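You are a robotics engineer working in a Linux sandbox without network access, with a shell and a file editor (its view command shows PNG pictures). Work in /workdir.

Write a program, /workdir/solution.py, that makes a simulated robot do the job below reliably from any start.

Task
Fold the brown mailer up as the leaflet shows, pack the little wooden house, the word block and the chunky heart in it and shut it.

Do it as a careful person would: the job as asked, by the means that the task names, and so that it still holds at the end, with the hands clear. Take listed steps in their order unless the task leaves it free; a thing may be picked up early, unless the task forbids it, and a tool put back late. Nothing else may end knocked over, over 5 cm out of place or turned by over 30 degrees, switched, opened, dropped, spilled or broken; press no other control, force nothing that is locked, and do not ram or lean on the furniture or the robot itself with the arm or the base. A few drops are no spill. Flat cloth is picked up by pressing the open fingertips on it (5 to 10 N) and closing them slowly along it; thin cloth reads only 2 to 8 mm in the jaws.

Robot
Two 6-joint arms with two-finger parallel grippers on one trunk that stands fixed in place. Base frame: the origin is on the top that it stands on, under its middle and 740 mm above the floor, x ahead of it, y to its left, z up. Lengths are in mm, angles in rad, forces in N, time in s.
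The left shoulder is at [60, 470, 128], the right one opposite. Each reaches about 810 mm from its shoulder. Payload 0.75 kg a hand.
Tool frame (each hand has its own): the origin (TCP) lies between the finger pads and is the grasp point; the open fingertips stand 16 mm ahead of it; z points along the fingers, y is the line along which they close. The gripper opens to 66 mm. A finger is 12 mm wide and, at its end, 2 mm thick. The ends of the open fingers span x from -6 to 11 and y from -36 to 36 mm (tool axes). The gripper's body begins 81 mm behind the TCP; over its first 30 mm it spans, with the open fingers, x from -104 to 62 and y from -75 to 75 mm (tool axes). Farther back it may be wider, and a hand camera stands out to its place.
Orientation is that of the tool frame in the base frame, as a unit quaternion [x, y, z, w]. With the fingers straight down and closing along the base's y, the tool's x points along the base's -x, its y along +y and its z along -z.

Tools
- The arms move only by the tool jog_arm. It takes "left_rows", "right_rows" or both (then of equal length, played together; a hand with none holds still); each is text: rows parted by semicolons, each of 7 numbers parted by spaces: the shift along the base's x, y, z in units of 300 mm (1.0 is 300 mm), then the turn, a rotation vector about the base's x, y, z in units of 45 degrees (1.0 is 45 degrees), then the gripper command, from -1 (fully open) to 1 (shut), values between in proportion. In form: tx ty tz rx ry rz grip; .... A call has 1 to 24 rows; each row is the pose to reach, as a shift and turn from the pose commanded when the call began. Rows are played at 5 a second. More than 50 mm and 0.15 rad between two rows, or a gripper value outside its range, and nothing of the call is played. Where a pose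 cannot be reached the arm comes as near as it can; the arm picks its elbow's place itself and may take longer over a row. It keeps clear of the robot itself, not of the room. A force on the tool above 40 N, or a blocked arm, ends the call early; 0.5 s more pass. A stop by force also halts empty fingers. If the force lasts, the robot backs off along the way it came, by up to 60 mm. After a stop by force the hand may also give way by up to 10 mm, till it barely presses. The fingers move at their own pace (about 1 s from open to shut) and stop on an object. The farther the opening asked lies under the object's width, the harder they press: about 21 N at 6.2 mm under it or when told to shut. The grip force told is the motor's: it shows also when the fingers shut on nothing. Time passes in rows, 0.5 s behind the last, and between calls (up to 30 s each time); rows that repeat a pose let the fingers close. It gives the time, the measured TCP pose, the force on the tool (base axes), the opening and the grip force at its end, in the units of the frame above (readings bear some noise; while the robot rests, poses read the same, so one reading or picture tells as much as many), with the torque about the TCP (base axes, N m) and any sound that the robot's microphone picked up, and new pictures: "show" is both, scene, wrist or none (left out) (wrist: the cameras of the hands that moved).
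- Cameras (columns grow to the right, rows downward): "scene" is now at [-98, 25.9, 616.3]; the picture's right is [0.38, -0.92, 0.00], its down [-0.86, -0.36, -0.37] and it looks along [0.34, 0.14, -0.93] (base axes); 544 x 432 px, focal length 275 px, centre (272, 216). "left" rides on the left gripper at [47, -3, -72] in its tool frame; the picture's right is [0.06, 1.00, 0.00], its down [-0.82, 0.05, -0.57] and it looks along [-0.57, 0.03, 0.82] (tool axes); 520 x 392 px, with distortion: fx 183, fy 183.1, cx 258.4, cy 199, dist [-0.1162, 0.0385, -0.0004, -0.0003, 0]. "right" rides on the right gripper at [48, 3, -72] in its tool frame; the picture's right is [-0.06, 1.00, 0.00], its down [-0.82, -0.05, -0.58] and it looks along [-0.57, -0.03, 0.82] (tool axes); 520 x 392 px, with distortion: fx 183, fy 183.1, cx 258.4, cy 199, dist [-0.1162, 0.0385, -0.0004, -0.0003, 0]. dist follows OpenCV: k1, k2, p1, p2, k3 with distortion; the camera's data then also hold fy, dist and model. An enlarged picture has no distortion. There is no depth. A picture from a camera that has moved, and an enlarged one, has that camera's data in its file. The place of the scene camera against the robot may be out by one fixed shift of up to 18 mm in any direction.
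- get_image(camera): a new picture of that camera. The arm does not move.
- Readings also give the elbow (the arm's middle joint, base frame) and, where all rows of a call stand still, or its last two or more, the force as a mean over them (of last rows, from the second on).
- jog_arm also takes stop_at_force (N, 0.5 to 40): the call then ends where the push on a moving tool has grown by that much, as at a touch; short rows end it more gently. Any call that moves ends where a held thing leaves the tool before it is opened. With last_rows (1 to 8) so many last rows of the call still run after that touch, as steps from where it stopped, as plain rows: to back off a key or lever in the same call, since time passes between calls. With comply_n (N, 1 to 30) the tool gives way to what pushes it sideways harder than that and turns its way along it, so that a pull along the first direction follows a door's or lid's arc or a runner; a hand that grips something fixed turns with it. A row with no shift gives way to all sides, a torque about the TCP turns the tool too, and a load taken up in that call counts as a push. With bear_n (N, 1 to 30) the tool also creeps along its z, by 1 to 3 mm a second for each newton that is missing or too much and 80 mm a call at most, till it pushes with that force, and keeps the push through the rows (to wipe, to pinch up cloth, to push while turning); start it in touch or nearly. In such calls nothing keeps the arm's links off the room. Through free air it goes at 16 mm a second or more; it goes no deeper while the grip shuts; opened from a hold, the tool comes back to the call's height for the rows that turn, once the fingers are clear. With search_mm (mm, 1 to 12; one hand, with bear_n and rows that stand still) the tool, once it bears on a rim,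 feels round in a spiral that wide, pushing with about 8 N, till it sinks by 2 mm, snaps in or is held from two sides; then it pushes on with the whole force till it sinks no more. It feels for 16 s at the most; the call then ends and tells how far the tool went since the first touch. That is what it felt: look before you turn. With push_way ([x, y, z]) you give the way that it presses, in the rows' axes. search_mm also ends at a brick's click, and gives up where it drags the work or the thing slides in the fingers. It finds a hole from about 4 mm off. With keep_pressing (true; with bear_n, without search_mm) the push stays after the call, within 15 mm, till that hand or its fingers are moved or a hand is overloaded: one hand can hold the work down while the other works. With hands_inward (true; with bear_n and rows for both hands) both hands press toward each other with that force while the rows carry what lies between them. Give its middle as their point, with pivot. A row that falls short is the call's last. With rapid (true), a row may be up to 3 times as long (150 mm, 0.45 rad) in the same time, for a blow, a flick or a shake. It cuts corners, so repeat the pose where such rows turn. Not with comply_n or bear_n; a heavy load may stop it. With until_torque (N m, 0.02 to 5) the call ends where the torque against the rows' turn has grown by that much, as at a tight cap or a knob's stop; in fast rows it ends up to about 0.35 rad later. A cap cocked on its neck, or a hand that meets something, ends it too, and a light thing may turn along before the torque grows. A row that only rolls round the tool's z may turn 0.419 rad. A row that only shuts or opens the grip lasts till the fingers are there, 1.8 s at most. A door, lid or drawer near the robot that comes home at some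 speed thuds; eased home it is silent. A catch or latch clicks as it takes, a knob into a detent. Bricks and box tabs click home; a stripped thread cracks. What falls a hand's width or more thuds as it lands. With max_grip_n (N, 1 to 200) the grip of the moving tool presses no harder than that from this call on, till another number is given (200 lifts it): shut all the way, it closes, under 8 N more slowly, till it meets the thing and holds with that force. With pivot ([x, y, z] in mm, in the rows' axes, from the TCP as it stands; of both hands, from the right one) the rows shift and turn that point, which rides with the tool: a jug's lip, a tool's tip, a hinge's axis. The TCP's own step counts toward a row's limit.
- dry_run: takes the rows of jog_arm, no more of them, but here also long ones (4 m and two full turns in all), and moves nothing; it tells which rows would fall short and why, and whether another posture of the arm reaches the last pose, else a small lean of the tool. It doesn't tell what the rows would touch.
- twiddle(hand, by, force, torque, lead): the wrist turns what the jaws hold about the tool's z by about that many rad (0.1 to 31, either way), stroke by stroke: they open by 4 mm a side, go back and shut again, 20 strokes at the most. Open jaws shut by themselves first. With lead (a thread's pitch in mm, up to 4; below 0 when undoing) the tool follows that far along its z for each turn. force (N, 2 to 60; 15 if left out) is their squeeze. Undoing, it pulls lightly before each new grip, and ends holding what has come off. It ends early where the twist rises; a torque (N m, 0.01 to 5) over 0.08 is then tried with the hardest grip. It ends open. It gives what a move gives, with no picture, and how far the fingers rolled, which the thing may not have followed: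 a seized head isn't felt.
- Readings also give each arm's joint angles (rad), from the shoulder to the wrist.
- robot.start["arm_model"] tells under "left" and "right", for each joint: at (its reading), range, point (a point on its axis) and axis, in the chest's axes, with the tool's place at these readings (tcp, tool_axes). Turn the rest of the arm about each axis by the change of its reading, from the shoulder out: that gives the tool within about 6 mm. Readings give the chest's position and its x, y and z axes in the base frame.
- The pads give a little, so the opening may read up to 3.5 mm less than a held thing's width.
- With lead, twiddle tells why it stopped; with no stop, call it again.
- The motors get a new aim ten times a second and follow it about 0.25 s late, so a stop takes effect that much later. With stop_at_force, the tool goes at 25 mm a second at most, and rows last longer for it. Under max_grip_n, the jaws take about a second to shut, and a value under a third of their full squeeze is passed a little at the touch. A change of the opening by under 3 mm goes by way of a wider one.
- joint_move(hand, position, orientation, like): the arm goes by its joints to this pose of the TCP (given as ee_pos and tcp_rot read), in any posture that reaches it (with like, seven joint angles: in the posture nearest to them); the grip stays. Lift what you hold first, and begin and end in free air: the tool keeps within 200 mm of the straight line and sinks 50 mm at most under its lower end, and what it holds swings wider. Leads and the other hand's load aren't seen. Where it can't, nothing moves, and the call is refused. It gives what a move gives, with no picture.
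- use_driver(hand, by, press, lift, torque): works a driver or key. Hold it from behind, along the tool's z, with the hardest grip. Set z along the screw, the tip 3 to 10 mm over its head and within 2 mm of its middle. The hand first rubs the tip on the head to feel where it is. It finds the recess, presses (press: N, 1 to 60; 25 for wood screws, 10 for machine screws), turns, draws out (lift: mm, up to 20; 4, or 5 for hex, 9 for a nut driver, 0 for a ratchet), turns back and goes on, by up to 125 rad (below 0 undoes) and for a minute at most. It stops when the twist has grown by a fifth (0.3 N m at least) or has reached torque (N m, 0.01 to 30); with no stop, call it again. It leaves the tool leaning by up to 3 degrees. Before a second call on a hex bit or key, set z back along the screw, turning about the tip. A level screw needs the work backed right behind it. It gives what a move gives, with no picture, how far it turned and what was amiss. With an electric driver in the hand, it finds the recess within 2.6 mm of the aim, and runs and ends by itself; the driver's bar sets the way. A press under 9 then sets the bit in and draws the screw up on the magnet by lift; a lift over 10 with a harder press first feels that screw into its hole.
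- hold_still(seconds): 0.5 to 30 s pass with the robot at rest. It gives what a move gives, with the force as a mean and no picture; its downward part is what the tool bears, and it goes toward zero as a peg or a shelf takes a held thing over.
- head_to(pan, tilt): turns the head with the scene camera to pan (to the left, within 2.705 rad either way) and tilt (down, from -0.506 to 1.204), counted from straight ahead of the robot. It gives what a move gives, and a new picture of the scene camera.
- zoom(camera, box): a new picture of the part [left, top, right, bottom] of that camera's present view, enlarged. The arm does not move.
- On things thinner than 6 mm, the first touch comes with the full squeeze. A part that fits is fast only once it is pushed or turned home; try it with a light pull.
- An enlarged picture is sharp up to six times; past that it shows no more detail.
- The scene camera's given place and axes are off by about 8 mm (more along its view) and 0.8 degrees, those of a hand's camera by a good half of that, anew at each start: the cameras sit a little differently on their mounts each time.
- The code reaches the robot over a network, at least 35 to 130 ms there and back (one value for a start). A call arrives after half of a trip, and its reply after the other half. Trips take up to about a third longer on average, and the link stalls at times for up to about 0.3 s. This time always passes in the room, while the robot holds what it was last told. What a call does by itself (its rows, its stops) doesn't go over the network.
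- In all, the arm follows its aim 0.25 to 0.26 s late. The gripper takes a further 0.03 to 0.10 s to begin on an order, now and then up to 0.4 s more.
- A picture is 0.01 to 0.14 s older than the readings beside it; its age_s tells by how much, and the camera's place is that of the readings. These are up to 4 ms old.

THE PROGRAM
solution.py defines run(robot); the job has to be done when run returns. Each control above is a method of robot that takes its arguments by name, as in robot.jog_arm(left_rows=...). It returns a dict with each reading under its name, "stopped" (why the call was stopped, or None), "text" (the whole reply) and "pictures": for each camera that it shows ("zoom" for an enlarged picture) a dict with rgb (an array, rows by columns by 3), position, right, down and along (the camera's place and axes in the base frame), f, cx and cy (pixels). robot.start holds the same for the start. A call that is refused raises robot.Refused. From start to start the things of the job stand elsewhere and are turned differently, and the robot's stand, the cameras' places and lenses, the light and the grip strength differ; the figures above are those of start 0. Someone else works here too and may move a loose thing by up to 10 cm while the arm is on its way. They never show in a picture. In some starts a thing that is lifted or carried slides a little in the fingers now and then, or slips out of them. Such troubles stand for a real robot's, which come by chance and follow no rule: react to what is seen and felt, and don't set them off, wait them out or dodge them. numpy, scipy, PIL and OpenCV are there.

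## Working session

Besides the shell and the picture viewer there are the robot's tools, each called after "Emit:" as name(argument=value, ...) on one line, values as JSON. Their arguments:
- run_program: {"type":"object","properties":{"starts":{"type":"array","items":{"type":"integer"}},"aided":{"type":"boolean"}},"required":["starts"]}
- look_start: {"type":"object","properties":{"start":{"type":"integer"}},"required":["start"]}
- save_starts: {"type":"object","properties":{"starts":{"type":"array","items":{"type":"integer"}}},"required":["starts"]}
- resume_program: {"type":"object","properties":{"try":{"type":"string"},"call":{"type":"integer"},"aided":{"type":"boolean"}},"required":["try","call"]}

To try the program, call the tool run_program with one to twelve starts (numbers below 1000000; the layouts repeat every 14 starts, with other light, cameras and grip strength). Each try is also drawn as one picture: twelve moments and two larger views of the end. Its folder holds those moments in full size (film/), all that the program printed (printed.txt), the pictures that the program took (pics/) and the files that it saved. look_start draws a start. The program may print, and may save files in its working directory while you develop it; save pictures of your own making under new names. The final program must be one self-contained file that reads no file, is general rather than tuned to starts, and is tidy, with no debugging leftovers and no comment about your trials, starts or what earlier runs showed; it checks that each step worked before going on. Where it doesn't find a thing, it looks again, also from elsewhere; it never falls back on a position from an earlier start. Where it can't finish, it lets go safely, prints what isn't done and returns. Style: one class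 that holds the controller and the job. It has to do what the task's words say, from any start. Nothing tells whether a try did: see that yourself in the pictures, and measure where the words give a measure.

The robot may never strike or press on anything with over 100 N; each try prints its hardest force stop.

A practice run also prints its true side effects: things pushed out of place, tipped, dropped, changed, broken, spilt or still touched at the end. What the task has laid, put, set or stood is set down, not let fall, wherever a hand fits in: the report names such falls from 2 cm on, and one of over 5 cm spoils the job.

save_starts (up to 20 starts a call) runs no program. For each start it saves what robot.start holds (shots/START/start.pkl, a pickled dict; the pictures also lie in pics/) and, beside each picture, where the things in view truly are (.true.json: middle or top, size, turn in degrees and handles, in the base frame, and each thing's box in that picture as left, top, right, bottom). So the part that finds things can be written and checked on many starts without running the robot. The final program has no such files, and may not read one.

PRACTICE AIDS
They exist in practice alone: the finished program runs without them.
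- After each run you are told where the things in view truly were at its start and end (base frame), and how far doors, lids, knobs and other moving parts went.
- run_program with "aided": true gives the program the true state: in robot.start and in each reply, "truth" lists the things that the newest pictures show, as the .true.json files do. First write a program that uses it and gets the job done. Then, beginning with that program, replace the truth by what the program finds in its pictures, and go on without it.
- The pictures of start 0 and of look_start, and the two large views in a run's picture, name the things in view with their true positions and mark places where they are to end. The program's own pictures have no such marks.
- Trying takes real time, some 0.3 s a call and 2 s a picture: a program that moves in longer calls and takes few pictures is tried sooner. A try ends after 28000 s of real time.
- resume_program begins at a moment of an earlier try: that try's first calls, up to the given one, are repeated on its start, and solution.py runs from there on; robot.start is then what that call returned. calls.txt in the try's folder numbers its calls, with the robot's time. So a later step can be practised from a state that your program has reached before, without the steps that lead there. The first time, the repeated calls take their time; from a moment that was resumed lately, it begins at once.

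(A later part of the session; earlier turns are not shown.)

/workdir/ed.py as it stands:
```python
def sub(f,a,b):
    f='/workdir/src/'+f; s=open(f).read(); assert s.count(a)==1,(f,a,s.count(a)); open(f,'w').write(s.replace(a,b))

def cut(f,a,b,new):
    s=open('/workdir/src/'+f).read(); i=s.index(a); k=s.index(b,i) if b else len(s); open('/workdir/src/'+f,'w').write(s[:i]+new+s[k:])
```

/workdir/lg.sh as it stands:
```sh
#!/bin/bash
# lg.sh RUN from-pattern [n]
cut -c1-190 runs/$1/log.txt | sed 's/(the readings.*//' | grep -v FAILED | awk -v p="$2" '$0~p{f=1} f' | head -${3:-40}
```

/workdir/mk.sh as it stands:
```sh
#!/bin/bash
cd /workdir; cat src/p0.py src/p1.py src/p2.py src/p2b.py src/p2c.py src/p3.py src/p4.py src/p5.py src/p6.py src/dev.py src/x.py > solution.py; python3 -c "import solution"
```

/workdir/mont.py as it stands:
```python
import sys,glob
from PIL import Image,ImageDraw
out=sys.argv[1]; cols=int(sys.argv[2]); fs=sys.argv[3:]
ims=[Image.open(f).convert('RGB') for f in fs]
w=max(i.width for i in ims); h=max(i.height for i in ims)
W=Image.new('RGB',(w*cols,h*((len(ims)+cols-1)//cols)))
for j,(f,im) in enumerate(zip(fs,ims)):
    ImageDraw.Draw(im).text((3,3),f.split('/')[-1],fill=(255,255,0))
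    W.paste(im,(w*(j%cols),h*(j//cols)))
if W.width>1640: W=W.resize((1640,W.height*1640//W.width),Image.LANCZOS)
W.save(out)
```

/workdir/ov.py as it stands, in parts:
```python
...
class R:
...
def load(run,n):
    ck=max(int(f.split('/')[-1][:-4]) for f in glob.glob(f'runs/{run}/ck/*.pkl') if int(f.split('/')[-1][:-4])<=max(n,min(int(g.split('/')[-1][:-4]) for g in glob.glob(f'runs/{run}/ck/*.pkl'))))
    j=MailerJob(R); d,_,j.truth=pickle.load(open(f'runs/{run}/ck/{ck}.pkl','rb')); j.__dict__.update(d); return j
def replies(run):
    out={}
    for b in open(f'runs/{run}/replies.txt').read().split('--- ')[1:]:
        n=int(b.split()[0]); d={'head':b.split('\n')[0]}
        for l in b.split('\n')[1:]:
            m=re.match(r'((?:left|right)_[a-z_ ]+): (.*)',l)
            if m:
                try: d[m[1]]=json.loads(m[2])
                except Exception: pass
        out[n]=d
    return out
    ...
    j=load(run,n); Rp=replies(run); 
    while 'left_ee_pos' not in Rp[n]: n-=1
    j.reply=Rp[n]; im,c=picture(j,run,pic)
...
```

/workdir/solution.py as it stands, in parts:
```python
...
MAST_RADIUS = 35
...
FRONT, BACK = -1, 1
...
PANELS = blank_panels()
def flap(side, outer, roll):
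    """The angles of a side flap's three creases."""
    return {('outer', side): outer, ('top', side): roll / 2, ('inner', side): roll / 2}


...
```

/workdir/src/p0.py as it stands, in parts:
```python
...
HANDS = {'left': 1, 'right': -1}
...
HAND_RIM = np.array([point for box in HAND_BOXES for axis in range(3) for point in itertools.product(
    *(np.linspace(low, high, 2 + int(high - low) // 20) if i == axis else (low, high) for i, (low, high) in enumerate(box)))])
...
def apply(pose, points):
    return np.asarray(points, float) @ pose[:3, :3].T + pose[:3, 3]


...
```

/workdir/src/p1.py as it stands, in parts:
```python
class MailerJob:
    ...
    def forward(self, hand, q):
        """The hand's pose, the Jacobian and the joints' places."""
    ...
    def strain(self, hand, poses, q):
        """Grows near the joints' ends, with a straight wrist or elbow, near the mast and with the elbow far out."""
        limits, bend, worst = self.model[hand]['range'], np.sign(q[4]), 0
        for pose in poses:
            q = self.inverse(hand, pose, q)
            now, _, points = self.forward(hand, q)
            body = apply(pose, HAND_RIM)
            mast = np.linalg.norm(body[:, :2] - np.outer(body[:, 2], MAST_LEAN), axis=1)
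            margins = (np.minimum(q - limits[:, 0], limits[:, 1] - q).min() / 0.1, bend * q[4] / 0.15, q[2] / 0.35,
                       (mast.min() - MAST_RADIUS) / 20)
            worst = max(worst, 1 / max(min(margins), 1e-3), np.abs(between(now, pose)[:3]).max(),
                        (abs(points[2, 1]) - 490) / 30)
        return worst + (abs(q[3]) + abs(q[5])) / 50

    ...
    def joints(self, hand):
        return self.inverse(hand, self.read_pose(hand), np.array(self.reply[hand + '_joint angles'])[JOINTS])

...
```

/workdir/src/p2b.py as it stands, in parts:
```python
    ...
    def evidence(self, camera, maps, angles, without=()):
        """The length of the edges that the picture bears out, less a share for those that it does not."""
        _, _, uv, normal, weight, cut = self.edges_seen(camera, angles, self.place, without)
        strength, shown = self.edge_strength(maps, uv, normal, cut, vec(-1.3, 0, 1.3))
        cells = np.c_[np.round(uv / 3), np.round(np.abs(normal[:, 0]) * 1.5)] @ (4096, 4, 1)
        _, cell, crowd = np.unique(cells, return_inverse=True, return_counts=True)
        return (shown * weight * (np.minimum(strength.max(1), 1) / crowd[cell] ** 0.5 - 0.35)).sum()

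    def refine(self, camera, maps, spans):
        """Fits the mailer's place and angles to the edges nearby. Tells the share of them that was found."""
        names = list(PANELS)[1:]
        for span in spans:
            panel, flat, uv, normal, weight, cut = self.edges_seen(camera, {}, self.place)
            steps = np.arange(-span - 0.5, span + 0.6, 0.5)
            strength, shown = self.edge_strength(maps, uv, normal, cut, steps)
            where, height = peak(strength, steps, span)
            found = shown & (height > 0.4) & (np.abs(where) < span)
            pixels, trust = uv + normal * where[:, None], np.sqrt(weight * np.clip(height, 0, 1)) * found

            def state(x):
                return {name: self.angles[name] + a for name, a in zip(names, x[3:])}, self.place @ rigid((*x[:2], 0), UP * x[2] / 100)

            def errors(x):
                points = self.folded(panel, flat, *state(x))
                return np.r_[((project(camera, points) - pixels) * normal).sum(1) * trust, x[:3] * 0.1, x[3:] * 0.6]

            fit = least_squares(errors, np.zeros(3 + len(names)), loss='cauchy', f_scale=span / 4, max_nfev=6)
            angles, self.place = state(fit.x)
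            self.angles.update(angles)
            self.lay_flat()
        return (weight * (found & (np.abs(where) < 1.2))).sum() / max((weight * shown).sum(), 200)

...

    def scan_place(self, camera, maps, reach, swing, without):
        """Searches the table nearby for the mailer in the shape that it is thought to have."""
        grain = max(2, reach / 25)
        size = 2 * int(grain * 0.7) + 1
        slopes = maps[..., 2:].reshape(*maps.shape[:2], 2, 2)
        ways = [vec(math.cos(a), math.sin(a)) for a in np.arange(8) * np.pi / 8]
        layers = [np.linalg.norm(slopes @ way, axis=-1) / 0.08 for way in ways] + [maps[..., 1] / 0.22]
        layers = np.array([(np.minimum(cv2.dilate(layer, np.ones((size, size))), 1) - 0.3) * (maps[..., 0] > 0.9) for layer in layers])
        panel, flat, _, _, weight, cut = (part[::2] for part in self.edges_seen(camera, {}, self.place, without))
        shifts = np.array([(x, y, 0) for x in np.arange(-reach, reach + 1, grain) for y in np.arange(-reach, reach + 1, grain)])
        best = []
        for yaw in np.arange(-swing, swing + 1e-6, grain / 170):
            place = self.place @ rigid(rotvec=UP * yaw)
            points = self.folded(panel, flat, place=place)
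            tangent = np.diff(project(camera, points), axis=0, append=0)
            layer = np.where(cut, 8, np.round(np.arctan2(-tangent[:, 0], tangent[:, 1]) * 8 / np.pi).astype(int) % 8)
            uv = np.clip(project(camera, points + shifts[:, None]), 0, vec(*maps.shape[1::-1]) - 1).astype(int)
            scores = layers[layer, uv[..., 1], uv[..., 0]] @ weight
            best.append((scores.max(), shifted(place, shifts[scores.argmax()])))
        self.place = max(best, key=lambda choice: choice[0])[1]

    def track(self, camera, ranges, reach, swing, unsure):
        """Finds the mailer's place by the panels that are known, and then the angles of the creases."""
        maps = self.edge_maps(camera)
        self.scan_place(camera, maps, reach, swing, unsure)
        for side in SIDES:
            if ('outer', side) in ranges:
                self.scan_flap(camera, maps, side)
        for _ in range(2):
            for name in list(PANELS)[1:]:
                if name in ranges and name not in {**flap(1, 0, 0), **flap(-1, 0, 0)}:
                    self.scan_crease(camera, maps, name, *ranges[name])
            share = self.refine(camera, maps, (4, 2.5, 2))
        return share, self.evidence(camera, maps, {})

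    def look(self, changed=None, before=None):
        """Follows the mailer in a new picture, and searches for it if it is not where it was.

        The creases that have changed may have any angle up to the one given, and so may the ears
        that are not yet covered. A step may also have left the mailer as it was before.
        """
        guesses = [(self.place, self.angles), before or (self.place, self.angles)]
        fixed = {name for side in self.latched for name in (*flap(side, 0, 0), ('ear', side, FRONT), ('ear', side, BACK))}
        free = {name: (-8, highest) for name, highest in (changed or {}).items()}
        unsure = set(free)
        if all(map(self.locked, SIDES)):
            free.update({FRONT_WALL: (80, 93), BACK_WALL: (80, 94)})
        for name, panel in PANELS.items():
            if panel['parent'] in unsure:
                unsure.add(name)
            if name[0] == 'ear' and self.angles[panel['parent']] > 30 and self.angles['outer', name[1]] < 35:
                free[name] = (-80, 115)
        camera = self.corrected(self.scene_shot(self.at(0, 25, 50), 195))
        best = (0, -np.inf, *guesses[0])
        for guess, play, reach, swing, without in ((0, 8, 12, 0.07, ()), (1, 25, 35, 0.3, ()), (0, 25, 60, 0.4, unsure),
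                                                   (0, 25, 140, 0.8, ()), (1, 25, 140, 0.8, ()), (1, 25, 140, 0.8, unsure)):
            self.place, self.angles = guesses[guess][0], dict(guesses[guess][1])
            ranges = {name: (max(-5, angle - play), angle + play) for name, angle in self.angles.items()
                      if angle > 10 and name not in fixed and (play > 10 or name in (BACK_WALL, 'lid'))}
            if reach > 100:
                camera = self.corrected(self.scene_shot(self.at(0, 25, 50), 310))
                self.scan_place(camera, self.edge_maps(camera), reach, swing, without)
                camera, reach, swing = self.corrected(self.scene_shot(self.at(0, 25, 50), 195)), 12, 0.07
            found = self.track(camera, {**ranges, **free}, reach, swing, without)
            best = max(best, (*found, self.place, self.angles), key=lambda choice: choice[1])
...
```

```bash
cd /workdir; P=runs/062_start45/pics; python3 mont.py v/a.png 3 $P/769_zoom.png $P/816_zoom.png $P/870_zoom.png $P/910_zoom.png runs/062_start45/film/$(ls runs/062_start45/film | tail -1) $P/959_zoom.png; grep -n "truly, parts" runs/062_start45/*.txt | head -2; ls runs/062_start45; for s in 43 44 46 47 48 49 50 51 53 54; do ./lg.sh 062_start$s '^tuck_in' 8 | grep -v "^end" | cut -c1-120 | tr '\n' '|' | sed 's/SEEN//g; s/real=[0-9]*//g; s/ERR[^|]*|//g' | cut -c1-330; echo; done
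```

```text
calls.txt
ck
film
film.png
log.pkl
log.txt
pics
printed.txt
replies.txt
solution.py
tuck_in right #638 t=1315 |   >> 662 stopped in row 1 (right hand): the held thing left the tool; the commanded pose is now the measured one|  #683  0.72 7s [213.  -5.] -95 i-=90 lid=45 tuck=62 w+=90 w-=98 | tuck_in right #683 t=1377 |  #721  0.81 3s [213.  -4.] -95 lid=83 tuck=120 | press_lid right #721 t=1430 |   #727 dwell: m

tuck_in right #688 t=1418 |   >> 710 stopped in row 3 (right hand): the held thing left the tool; the commanded pose is now the measured one|   >> 717 stopped in row 1 (right hand): the held thing left the tool; the commanded pose is now the measured one|   >> 723 stopped in row 2 (right hand): the held thing left the tool; the 

tuck_in right #628 t=1322 |  #673  0.71 6s [209.  -7.] -91 lid=44 tuck=100 w-=90 | tuck_in right #673 t=1379 |  #710  0.83 3s [209.  -6.] -91 lid=85 tuck=115 | press_lid right #710 t=1432 |   #717 dwell: moved [ 0.8 -0.3] -0.0 i-=84 lid=91 tuck=88|  #722  0.84 2s [209.  -7.] -91 FW=88 lid=90 tuck=84 | 

tuck_in right #712 t=1434 |   >> 736 stopped in row 1 (right hand): the held thing left the tool; the commanded pose is now the measured one|   >> 745 stopped in row 2 (right hand): the held thing left the tool; the commanded pose is now the measured one|  #756  0.74 6s [215. -16.] -89 lid=76 tuck=113 w-=89 | press_lid right #75

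tuck_in right #705 t=1403 |   >> 730 stopped in row 2 (right hand): the held thing left the tool; the commanded pose is now the measured one|   >> 735 stopped in row 1 (right hand): the held thing left the tool; the commanded pose is now the measured one|  #760  0.64 39s [206. -16.] -91 lid=47 tuck=66 w+=116 w-=92 | tuck_in righ

tuck_in right #691 t=1421 |   >> 726 stopped in row 1 (right hand): the held thing left the tool; the commanded pose is now the measured one|  #740  0.81 10s [205. -13.] -89 e+f=91 lid=76 tuck=111 w+=78 w-=72 | press_lid right #740 t=1482 |   #746 dwell: moved [-0.3 -0.4] -0.0 BW=91 i-=84 lid=91 tuck=88|  #751  0.82 4s [205. -16

tuck_in right #709 t=1449 |   >> 734 stopped in row 2 (right hand): the held thing left the tool; the commanded pose is now the measured one|   >> 735 stopped in row 1 (right hand): the held thing left the tool; the commanded pose is now the measured one|   >> 747 stopped in row 2 (right hand): the held thing left the tool; the 

tuck_in right #694 t=1422 |  #740  0.72 7s [211.  -9.] -91 lid=45 tuck=66 w+=90 w-=101 | tuck_in right #740 t=1479 |  #777  0.80 2s [211.  -9.] -91 lid=85 tuck=113 | press_lid right #777 t=1530 |   #785 dwell: moved [ 0.9 -0.7] 0.5 i-=84 lid=91 tuck=88|  #790  0.84 2s [211. -10.] -91 FW=88 lid=91 tuck=84 | 

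tuck_in right #736 t=1481 |  #779  0.79 7s [214. -23.] -91 i+=95 lid=75 tuck=111 w+=88 w-=89 | press_lid right #779 t=1539 |   #788 dwell: moved [ 1.2 -0.5] 0.0 lid=91 tuck=88|  #793  0.83 2s [214. -24.] -91 lid=89 t-=88 tuck=84 | 

tuck_in right #681 t=1379 |  #725  0.82 3s [196. -14.] -89 i+=95 lid=78 tuck=125 w+=85 | press_lid right #725 t=1436 |   #732 dwell: moved [ 1.9 -1.6] 0.1 lid=91 tuck=88|  #737  0.81 2s [195. -16.] -89 lid=90 t-=85 tuck=84 | 
```

View /workdir/v/a.png

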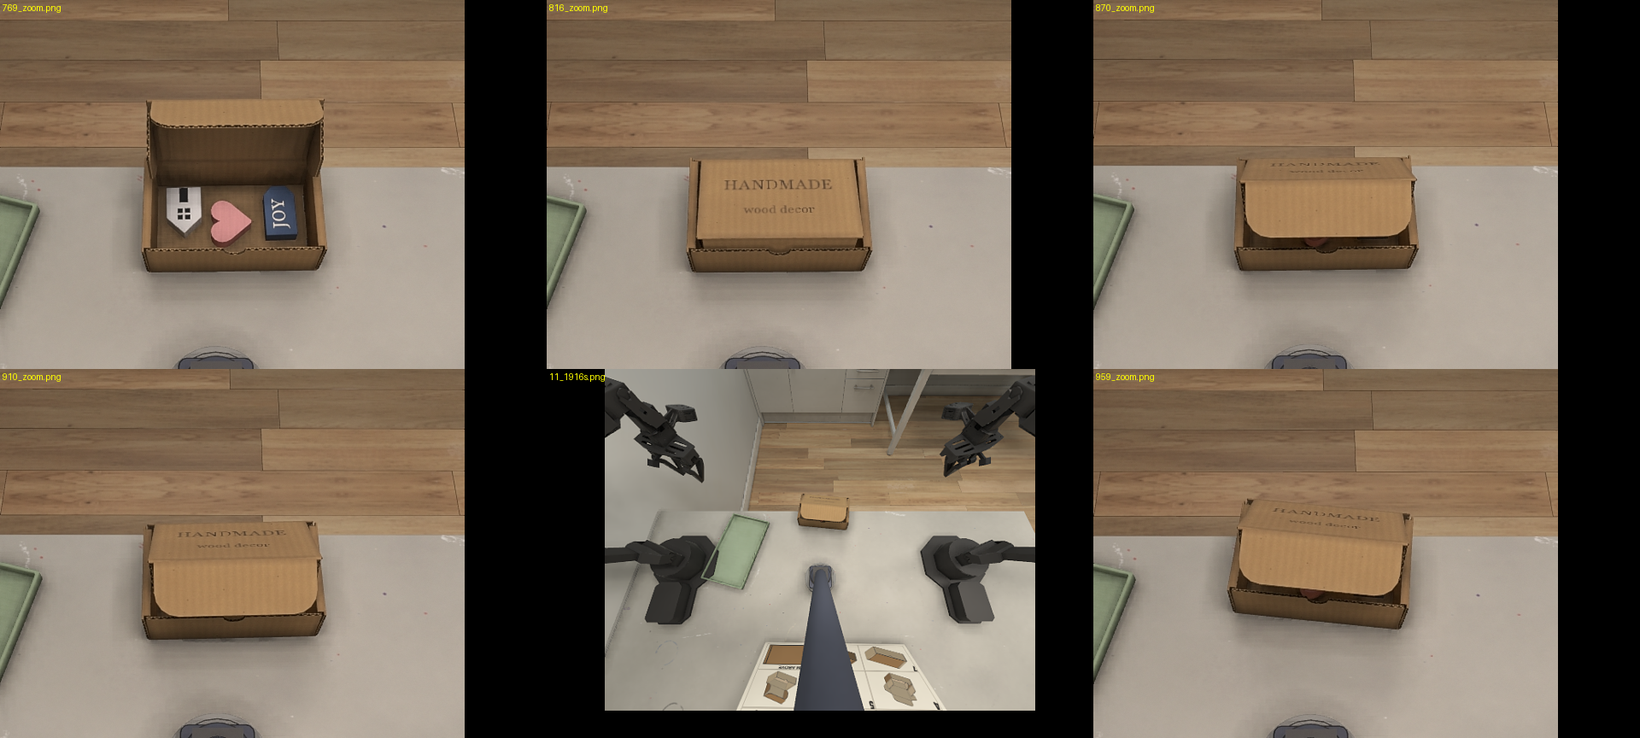

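```bash
cd /workdir; cat trk.py; cat > t5.py <<'E'
from ov import *
import glob
def own(j,h):
    q=j.joints(h); pose,_,P=j.forward(h,q); B=apply(pose,HAND_RIM)
    up=cdist(B,np.linspace(P[1],P[2],12)).min(); base=cdist(B,np.linspace(P[1]*(1,1,0),P[1],6)).min()
    fore=cdist(np.linspace(P[3],P[4],8),np.linspace(P[1]*(1,1,0),P[1],6)).min()
    return up,base,np.linalg.norm(P[4]-P[1]),np.degrees(q[2])
for run in sorted(glob.glob('runs/062_start*')+glob.glob('runs/061_start*')):
    r=run[5:]; j=load(r,100); R=replies(r); rows=[]
    for n,rep in R.items():
        if 'left_ee_pos' not in rep: continue
        j.reply=rep
        for h in HANDS:
            if h+'_rows' in rep['head']: rows.append((*own(j,h),n))
    rows=np.array(rows); print(r,rows[:,:3].min(0).round(),rows[:,3].max().round())
    txt=open(run+'/replies.txt').read()
    for m in re.finditer(r"--- (\d+) [^\n]*\n(?:(?!--- )[^\n]*\n)*?(left|right) hand out of reach[^\n]*would meet the ([a-z' ]*)",txt):
        j.reply=R[int(m[1])]; print('    ',m[1],m[2],m[3],np.round(own(j,m[2])))
E
python3 t5.py 2>&1 | cut -c1-100
```

```text
"""trk.py RUN_START[:n,n]... : offline tracker test on logged looks"""
import pickle,sys,time
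from solution import *
class R:
    start=pickle.load(open('/workdir/shots/2/start.pkl','rb'))
class T(MailerJob):
    def scene_shot(s,*a): return s.cam
    def corrected(s,c): return c
for arg in sys.argv[1:]:
    run,_,ns=arg.partition(':'); ns=[int(n) for n in ns.split(',') if n]
    for n,cam,P,A,guess,before,changed in pickle.load(open(f'runs/{run}/log.pkl','rb')):
        if ns and n not in ns: continue
        j=T(R); j.cam=cam; j.place,j.angles=guess[0],dict(guess[1]); t=time.time()
        if isinstance(changed,list): changed={k:(28 if k==FW and guess[1][k]==15 else 125 if k=='tuck' else 112) for k in changed if k[0]!='ear'}
        try: sh=j.look(changed,before)
        except Failed: sh=-1
        e=between(P,j.place)
        bad=fmt({k:j.angles[k]-v for k,v in A.items() if short(k)[0] not in 'ti' or k=='tuck'},6)
        if bad or sh<0.75 or np.abs(e[:2]).max()>2 or ns: print(run,n,f'{sh:.2f} {time.time()-t:.0f}s',e[:2].round(),round(np.degrees(e[5])),bad,'|',fmt({k:v for k,v in A.items() if abs(j.angles[k]-v)>6 and (short(k)[0] not in 'ti' or k=='tuck')},-1),flush=True)
061_start28 [121. 121. 186.] 156.0
061_start31 [118. 123. 173.] 158.0
061_start32 [124. 130. 172.] 158.0
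061_start33 [139. 148. 199.] 153.0
061_start34 [181. 214. 259.] 141.0
     67 left other arm [258. 358. 400. 109.]
061_start35 [120. 120. 176.] 158.0
061_start36 [107. 107. 165.] 160.0
061_start37 [ 93.  96. 148.] 163.0
061_start38 [ 64.  64. 142.] 164.0
     251 right robot's body [229. 508. 604.  21.]
     544 right robot's body [208. 231. 280. 136.]
     757 left robot's body [ 93.  98. 145. 163.]
     759 left robot's body [ 93.  98. 145. 163.]
     760 left robot's body [ 93.  98. 145. 163.]
     761 left robot's body [ 93.  98. 145. 163.]
     762 left robot's body [ 93.  98. 145. 163.]
061_start39 [ 84.  88. 138.] 165.0
061_start40 [103. 103. 159.] 161.0
     64 left other arm [259. 421. 480.  86.]
061_start41 [52. 52. 93.] 174.0
     137 right robot's body [ 57.  61.  99. 172.]
062_start43 [110. 113. 161.] 160.0
062_start44 [114. 114. 172.] 158.0
062_start45 [107. 108. 158.] 161.0
062_start46 [123. 126. 175.] 158.0
062_start47 [128. 135. 178.] 157.0
062_start48 [115. 115. 172.] 158.0
062_start49 [134. 136. 183.] 156.0
062_start50 [ 86.  86. 147.] 163.0
062_start51 [ 82.  82. 132.] 166.0
062_start53 [ 83.  83. 133.] 166.0
062_start54 [ 90.  90. 140.] 164.0
062_start55 [52. 52. 93.] 174.0
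     211 right robot's body [ 58.  58. 184. 156.]
     241 right robot's body [ 56.  57. 184. 156.]
     271 right robot's body [ 76.  76. 150. 163.]
     302 right robot's body [ 70.  70. 156. 161.]
     329 right robot's body [ 70.  70. 157. 161.]
```

```bash
cd /workdir; cat > e_.py <<'E'
from ed import sub,cut
sub('p1.py','''            margins = (np.minimum(q - limits[:, 0], limits[:, 1] - q).min() / 0.1, bend * q[4] / 0.15, q[2] / 0.35,
                       (mast.min() - MAST_RADIUS) / 20)''','''            own = cdist(body, np.linspace(points[1], points[2], 6)).min()
            margins = (np.minimum(q - limits[:, 0], limits[:, 1] - q).min() / 0.1, bend * q[4] / 0.15, q[2] / 0.35,
                       (mast.min() - MAST_RADIUS) / 20, (own - 60) / 30)''')
sub('p1.py','''near the mast and with the elbow far out."""''','''near the mast or the upper arm, and with the elbow far out."""''')
# tracker
sub('p2b.py','''    def refine(self, camera, maps, spans):
        """Fits the mailer's place and angles to the edges nearby. Tells the share of them that was found."""
        names = list(PANELS)[1:]
''','''    def fixed_angles(self):
        """The angles that the latched sides hold."""
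        return {name: 89.5 for side in self.latched for name in (*flap(side, 0, 0), ('ear', side, FRONT), ('ear', side, BACK))}

    def refine(self, camera, maps, spans):
        """Fits the mailer's place and angles to the edges nearby. Tells the share of them that was found."""
        names = [name for name in list(PANELS)[1:] if name not in self.fixed_angles()]
''')
sub('p2b.py','''    def scan_place(self''','''    def scan_lid(self, camera, maps):
        """Finds the lid together with its tuck flap, which is either free or held by the front wall from inside."""
        shapes = [{'lid': lid, 'tuck': tuck} for lid in range(-8, 81, 2) for tuck in (0, 16, 32, 44, 54, 62, 70)]
        shapes += [{'lid': lid, 'tuck': min(102, 178 - lid)} for lid in range(60, 94)]
        self.angles.update(max(shapes, key=lambda shape: self.evidence(camera, maps, shape)))

    def scan_place(self''')
sub('p2b.py','''        for _ in range(2):
            for name in list(PANELS)[1:]:
                if name in ranges and''','''        if 'tuck' in ranges:
            self.scan_lid(camera, maps)
            ranges = {**ranges, **{name: (self.angles[name] - 4, self.angles[name] + 4) for name in ('lid', 'tuck')}}
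        for _ in range(2):
            for name in list(PANELS)[1:]:
                if name in ranges and''')
sub('p2b.py',"        fixed = {name for side in self.latched for name in (*flap(side, 0, 0), ('ear', side, FRONT), ('ear', side, BACK))}\n        free = {name: (-8, highest) for name, highest in (changed or {}).items()}",
"        fixed = self.fixed_angles()\n        free = {name: (-8, highest) for name, highest in (changed or {}).items() if name not in fixed}")
sub('p2b.py',"guesses[guess][0], dict(guesses[guess][1])","guesses[guess][0], {**guesses[guess][1], **fixed}")
E
python3 e_.py && ./mk.sh; sed -i "s/t=time.time()$/t=time.time(); j.latched={s for s in SIDES if j.locked(s) and A.get(('top',s),90)>76}/" trk.py; cat > t6.py <<'E'
import pickle,sys,time
from solution import *
from trk import T,R
for run in sys.argv[1:] if 0 else RUNS if 0 else []: pass
E
python3 - <<'E'
import re
s=open('/workdir/trk.py').read()
s=s.replace("        if ns and n not in ns: continue\n","        if ns and n not in ns or os.environ.get('LID') and 'lid' not in changed: continue\n").replace("import pickle,","import os,pickle,")
s=s.replace("or ns: print(run,n,","or ns or os.environ.get('LID'): print(run[-2:],n,f\"lid={j.angles['lid']:.0f}/{A.get('lid')} tuck={j.angles['tuck']:.0f}/{A.get('tuck')} w={j.angles['wing',1]:.0f},{j.angles['wing',-1]:.0f}\",")
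open('/workdir/trk.py','w').write(s)
E
(LID=1 python3 trk.py 062_start45 062_start46 062_start43 > k1.txt & LID=1 python3 trk.py 062_start44 062_start47 062_start48 062_start49 062_start50 062_start51 > k2.txt; wait); cat k1.txt k2.txt | cut -c1-130
```

```text
45 567 lid=-3/None tuck=61/None w=4,-1 0.86 2s [ 1. -1.] 0  | 
45 762 lid=44/None tuck=60/None w=113,90 0.72 5s [ 1. -1.] 0 w+=22 | w+=91
45 854 lid=52/None tuck=59/None w=87,90 0.63 27s [ 1. -0.] 0  | 
45 896 lid=53/None tuck=65/None w=86,91 0.76 5s [ 2. -1.] 0  | 
45 943 lid=54/None tuck=60/None w=86,90 0.67 28s [ 1. -1.] 0  | 
45 1018 lid=54/None tuck=62/None w=88,93 0.74 6s [ 1. -1.] -1  | 
46 544 lid=-1/None tuck=59/None w=-0,-1 0.78 6s [1. 0.] 0  | 
46 673 lid=76/None tuck=82/None w=87,70 0.77 6s [ 1. -0.] 0 w+=-6 w-=-23 | w+=94 w-=93
46 710 lid=85/None tuck=85/None w=94,68 0.84 5s [ 1. -0.] 0 w-=-25 | w-=93
46 722 lid=90/None tuck=84/None w=94,90 0.77 5s [1. 0.] 0  | 
43 556 lid=-2/None tuck=60/None w=-0,0 0.93 2s [ 1. -0.] 0  | 
43 683 lid=75/None tuck=83/None w=95,87 0.74 6s [ 1. -0.] 0  | 
43 721 lid=84/None tuck=85/None w=90,99 0.78 5s [ 1. -0.] 0 w-=10 | w-=89
43 732 lid=90/None tuck=85/None w=89,100 0.81 1s [ 1. -0.] 0 w+=-6 | w+=95
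44 609 lid=1/None tuck=62/63.8 w=0,-0 0.93 2s [ 0. -0.] 0  | 
44 734 lid=75/None tuck=83/None w=93,91 0.78 5s [ 1. -0.] 0  | 
44 747 lid=90/None tuck=84/None w=87,90 0.81 1s [1. 0.] 0  | 
47 568 lid=-1/None tuck=61/None w=-1,-0 0.90 2s [1. 0.] 0  | 
47 756 lid=76/None tuck=83/None w=85,89 0.76 7s [1. 1.] 0  | 
47 767 lid=90/None tuck=84/None w=86,89 0.81 2s [0. 0.] 0  | 
48 619 lid=1/None tuck=62/62.9 w=-1,-1 0.91 3s [1. 0.] 0  | 
48 760 lid=47/None tuck=65/None w=116,92 0.71 12s [ 0. -0.] 0 w+=24 | w+=92
48 793 lid=85/None tuck=85/None w=117,92 0.82 2s [ 1. -0.] 0 w+=25 | w+=92
48 807 lid=90/None tuck=84/None w=117,68 0.82 5s [ 0. -0.] 0 w+=25 | w+=92
49 605 lid=1/None tuck=61/None w=0,-0 0.90 2s [ 0. -1.] 0  | 
49 740 lid=88/None tuck=85/None w=91,90 0.79 7s [ 0. -0.] 0  | 
49 751 lid=91/None tuck=84/None w=81,70 0.82 2s [ 0. -1.] 0 w+=-11 | w+=91
50 627 lid=-1/None tuck=60/None w=-3,-2 0.90 2s [ 1. -0.] 0  | 
50 759 lid=46/None tuck=65/None w=90,107 0.63 31s [ 1. -0.] 0 w-=19 | w-=89
50 770 lid=90/None tuck=84/None w=89,86 0.81 2s [ 1. -0.] 0  | 
51 606 lid=-3/None tuck=65/None w=3,4 0.87 5s [ 1. -0.] 0  | 
51 740 lid=84/None tuck=85/None w=69,66 0.84 6s [ 1. -0.] 0 w+=-25 w-=-24 | w+=94 w-=91
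51 777 lid=85/None tuck=85/None w=90,101 0.81 2s [ 1. -1.] 0 w-=11 | w-=90
51 790 lid=90/None tuck=84/None w=89,102 0.80 5s [ 1. -1.] 0  | 
```

```bash
cd /workdir && ls && wc -l src/*.py
```

```text
an.py
an2.py
base.py
cal0.py
e.py
e2.py
e_.py
ed.py
fit0.py
fit_013_start1.pkl
fit_013_start15.pkl
fr0.py
fr1.py
geo.py
k1.txt
k2.txt
kin.py
last.sh
lay.py
lg.sh
lk.py
mk.sh
mont.py
o0.txt
o1.txt
opt.py
opt2.py
ov.py
pics
pl.py
rect.py
rs.py
runs
shots
solution.py
src
src_bak_053
src_bak_054
src_bak_058
src_bak_059
src_bak_061
src_bak_062
start0
t.py
t2.py
t3.py
t4.py
t5.py
t6.py
tr.py
trk.py
v
why.py
   112 src/dev.py
   248 src/p0.py
   252 src/p1.py
   207 src/p2.py
   184 src/p2b.py
    84 src/p2c.py
   541 src/p3.py
   106 src/p4.py
   165 src/p5.py
   150 src/p6.py
     3 src/x.py
  2052 total
```

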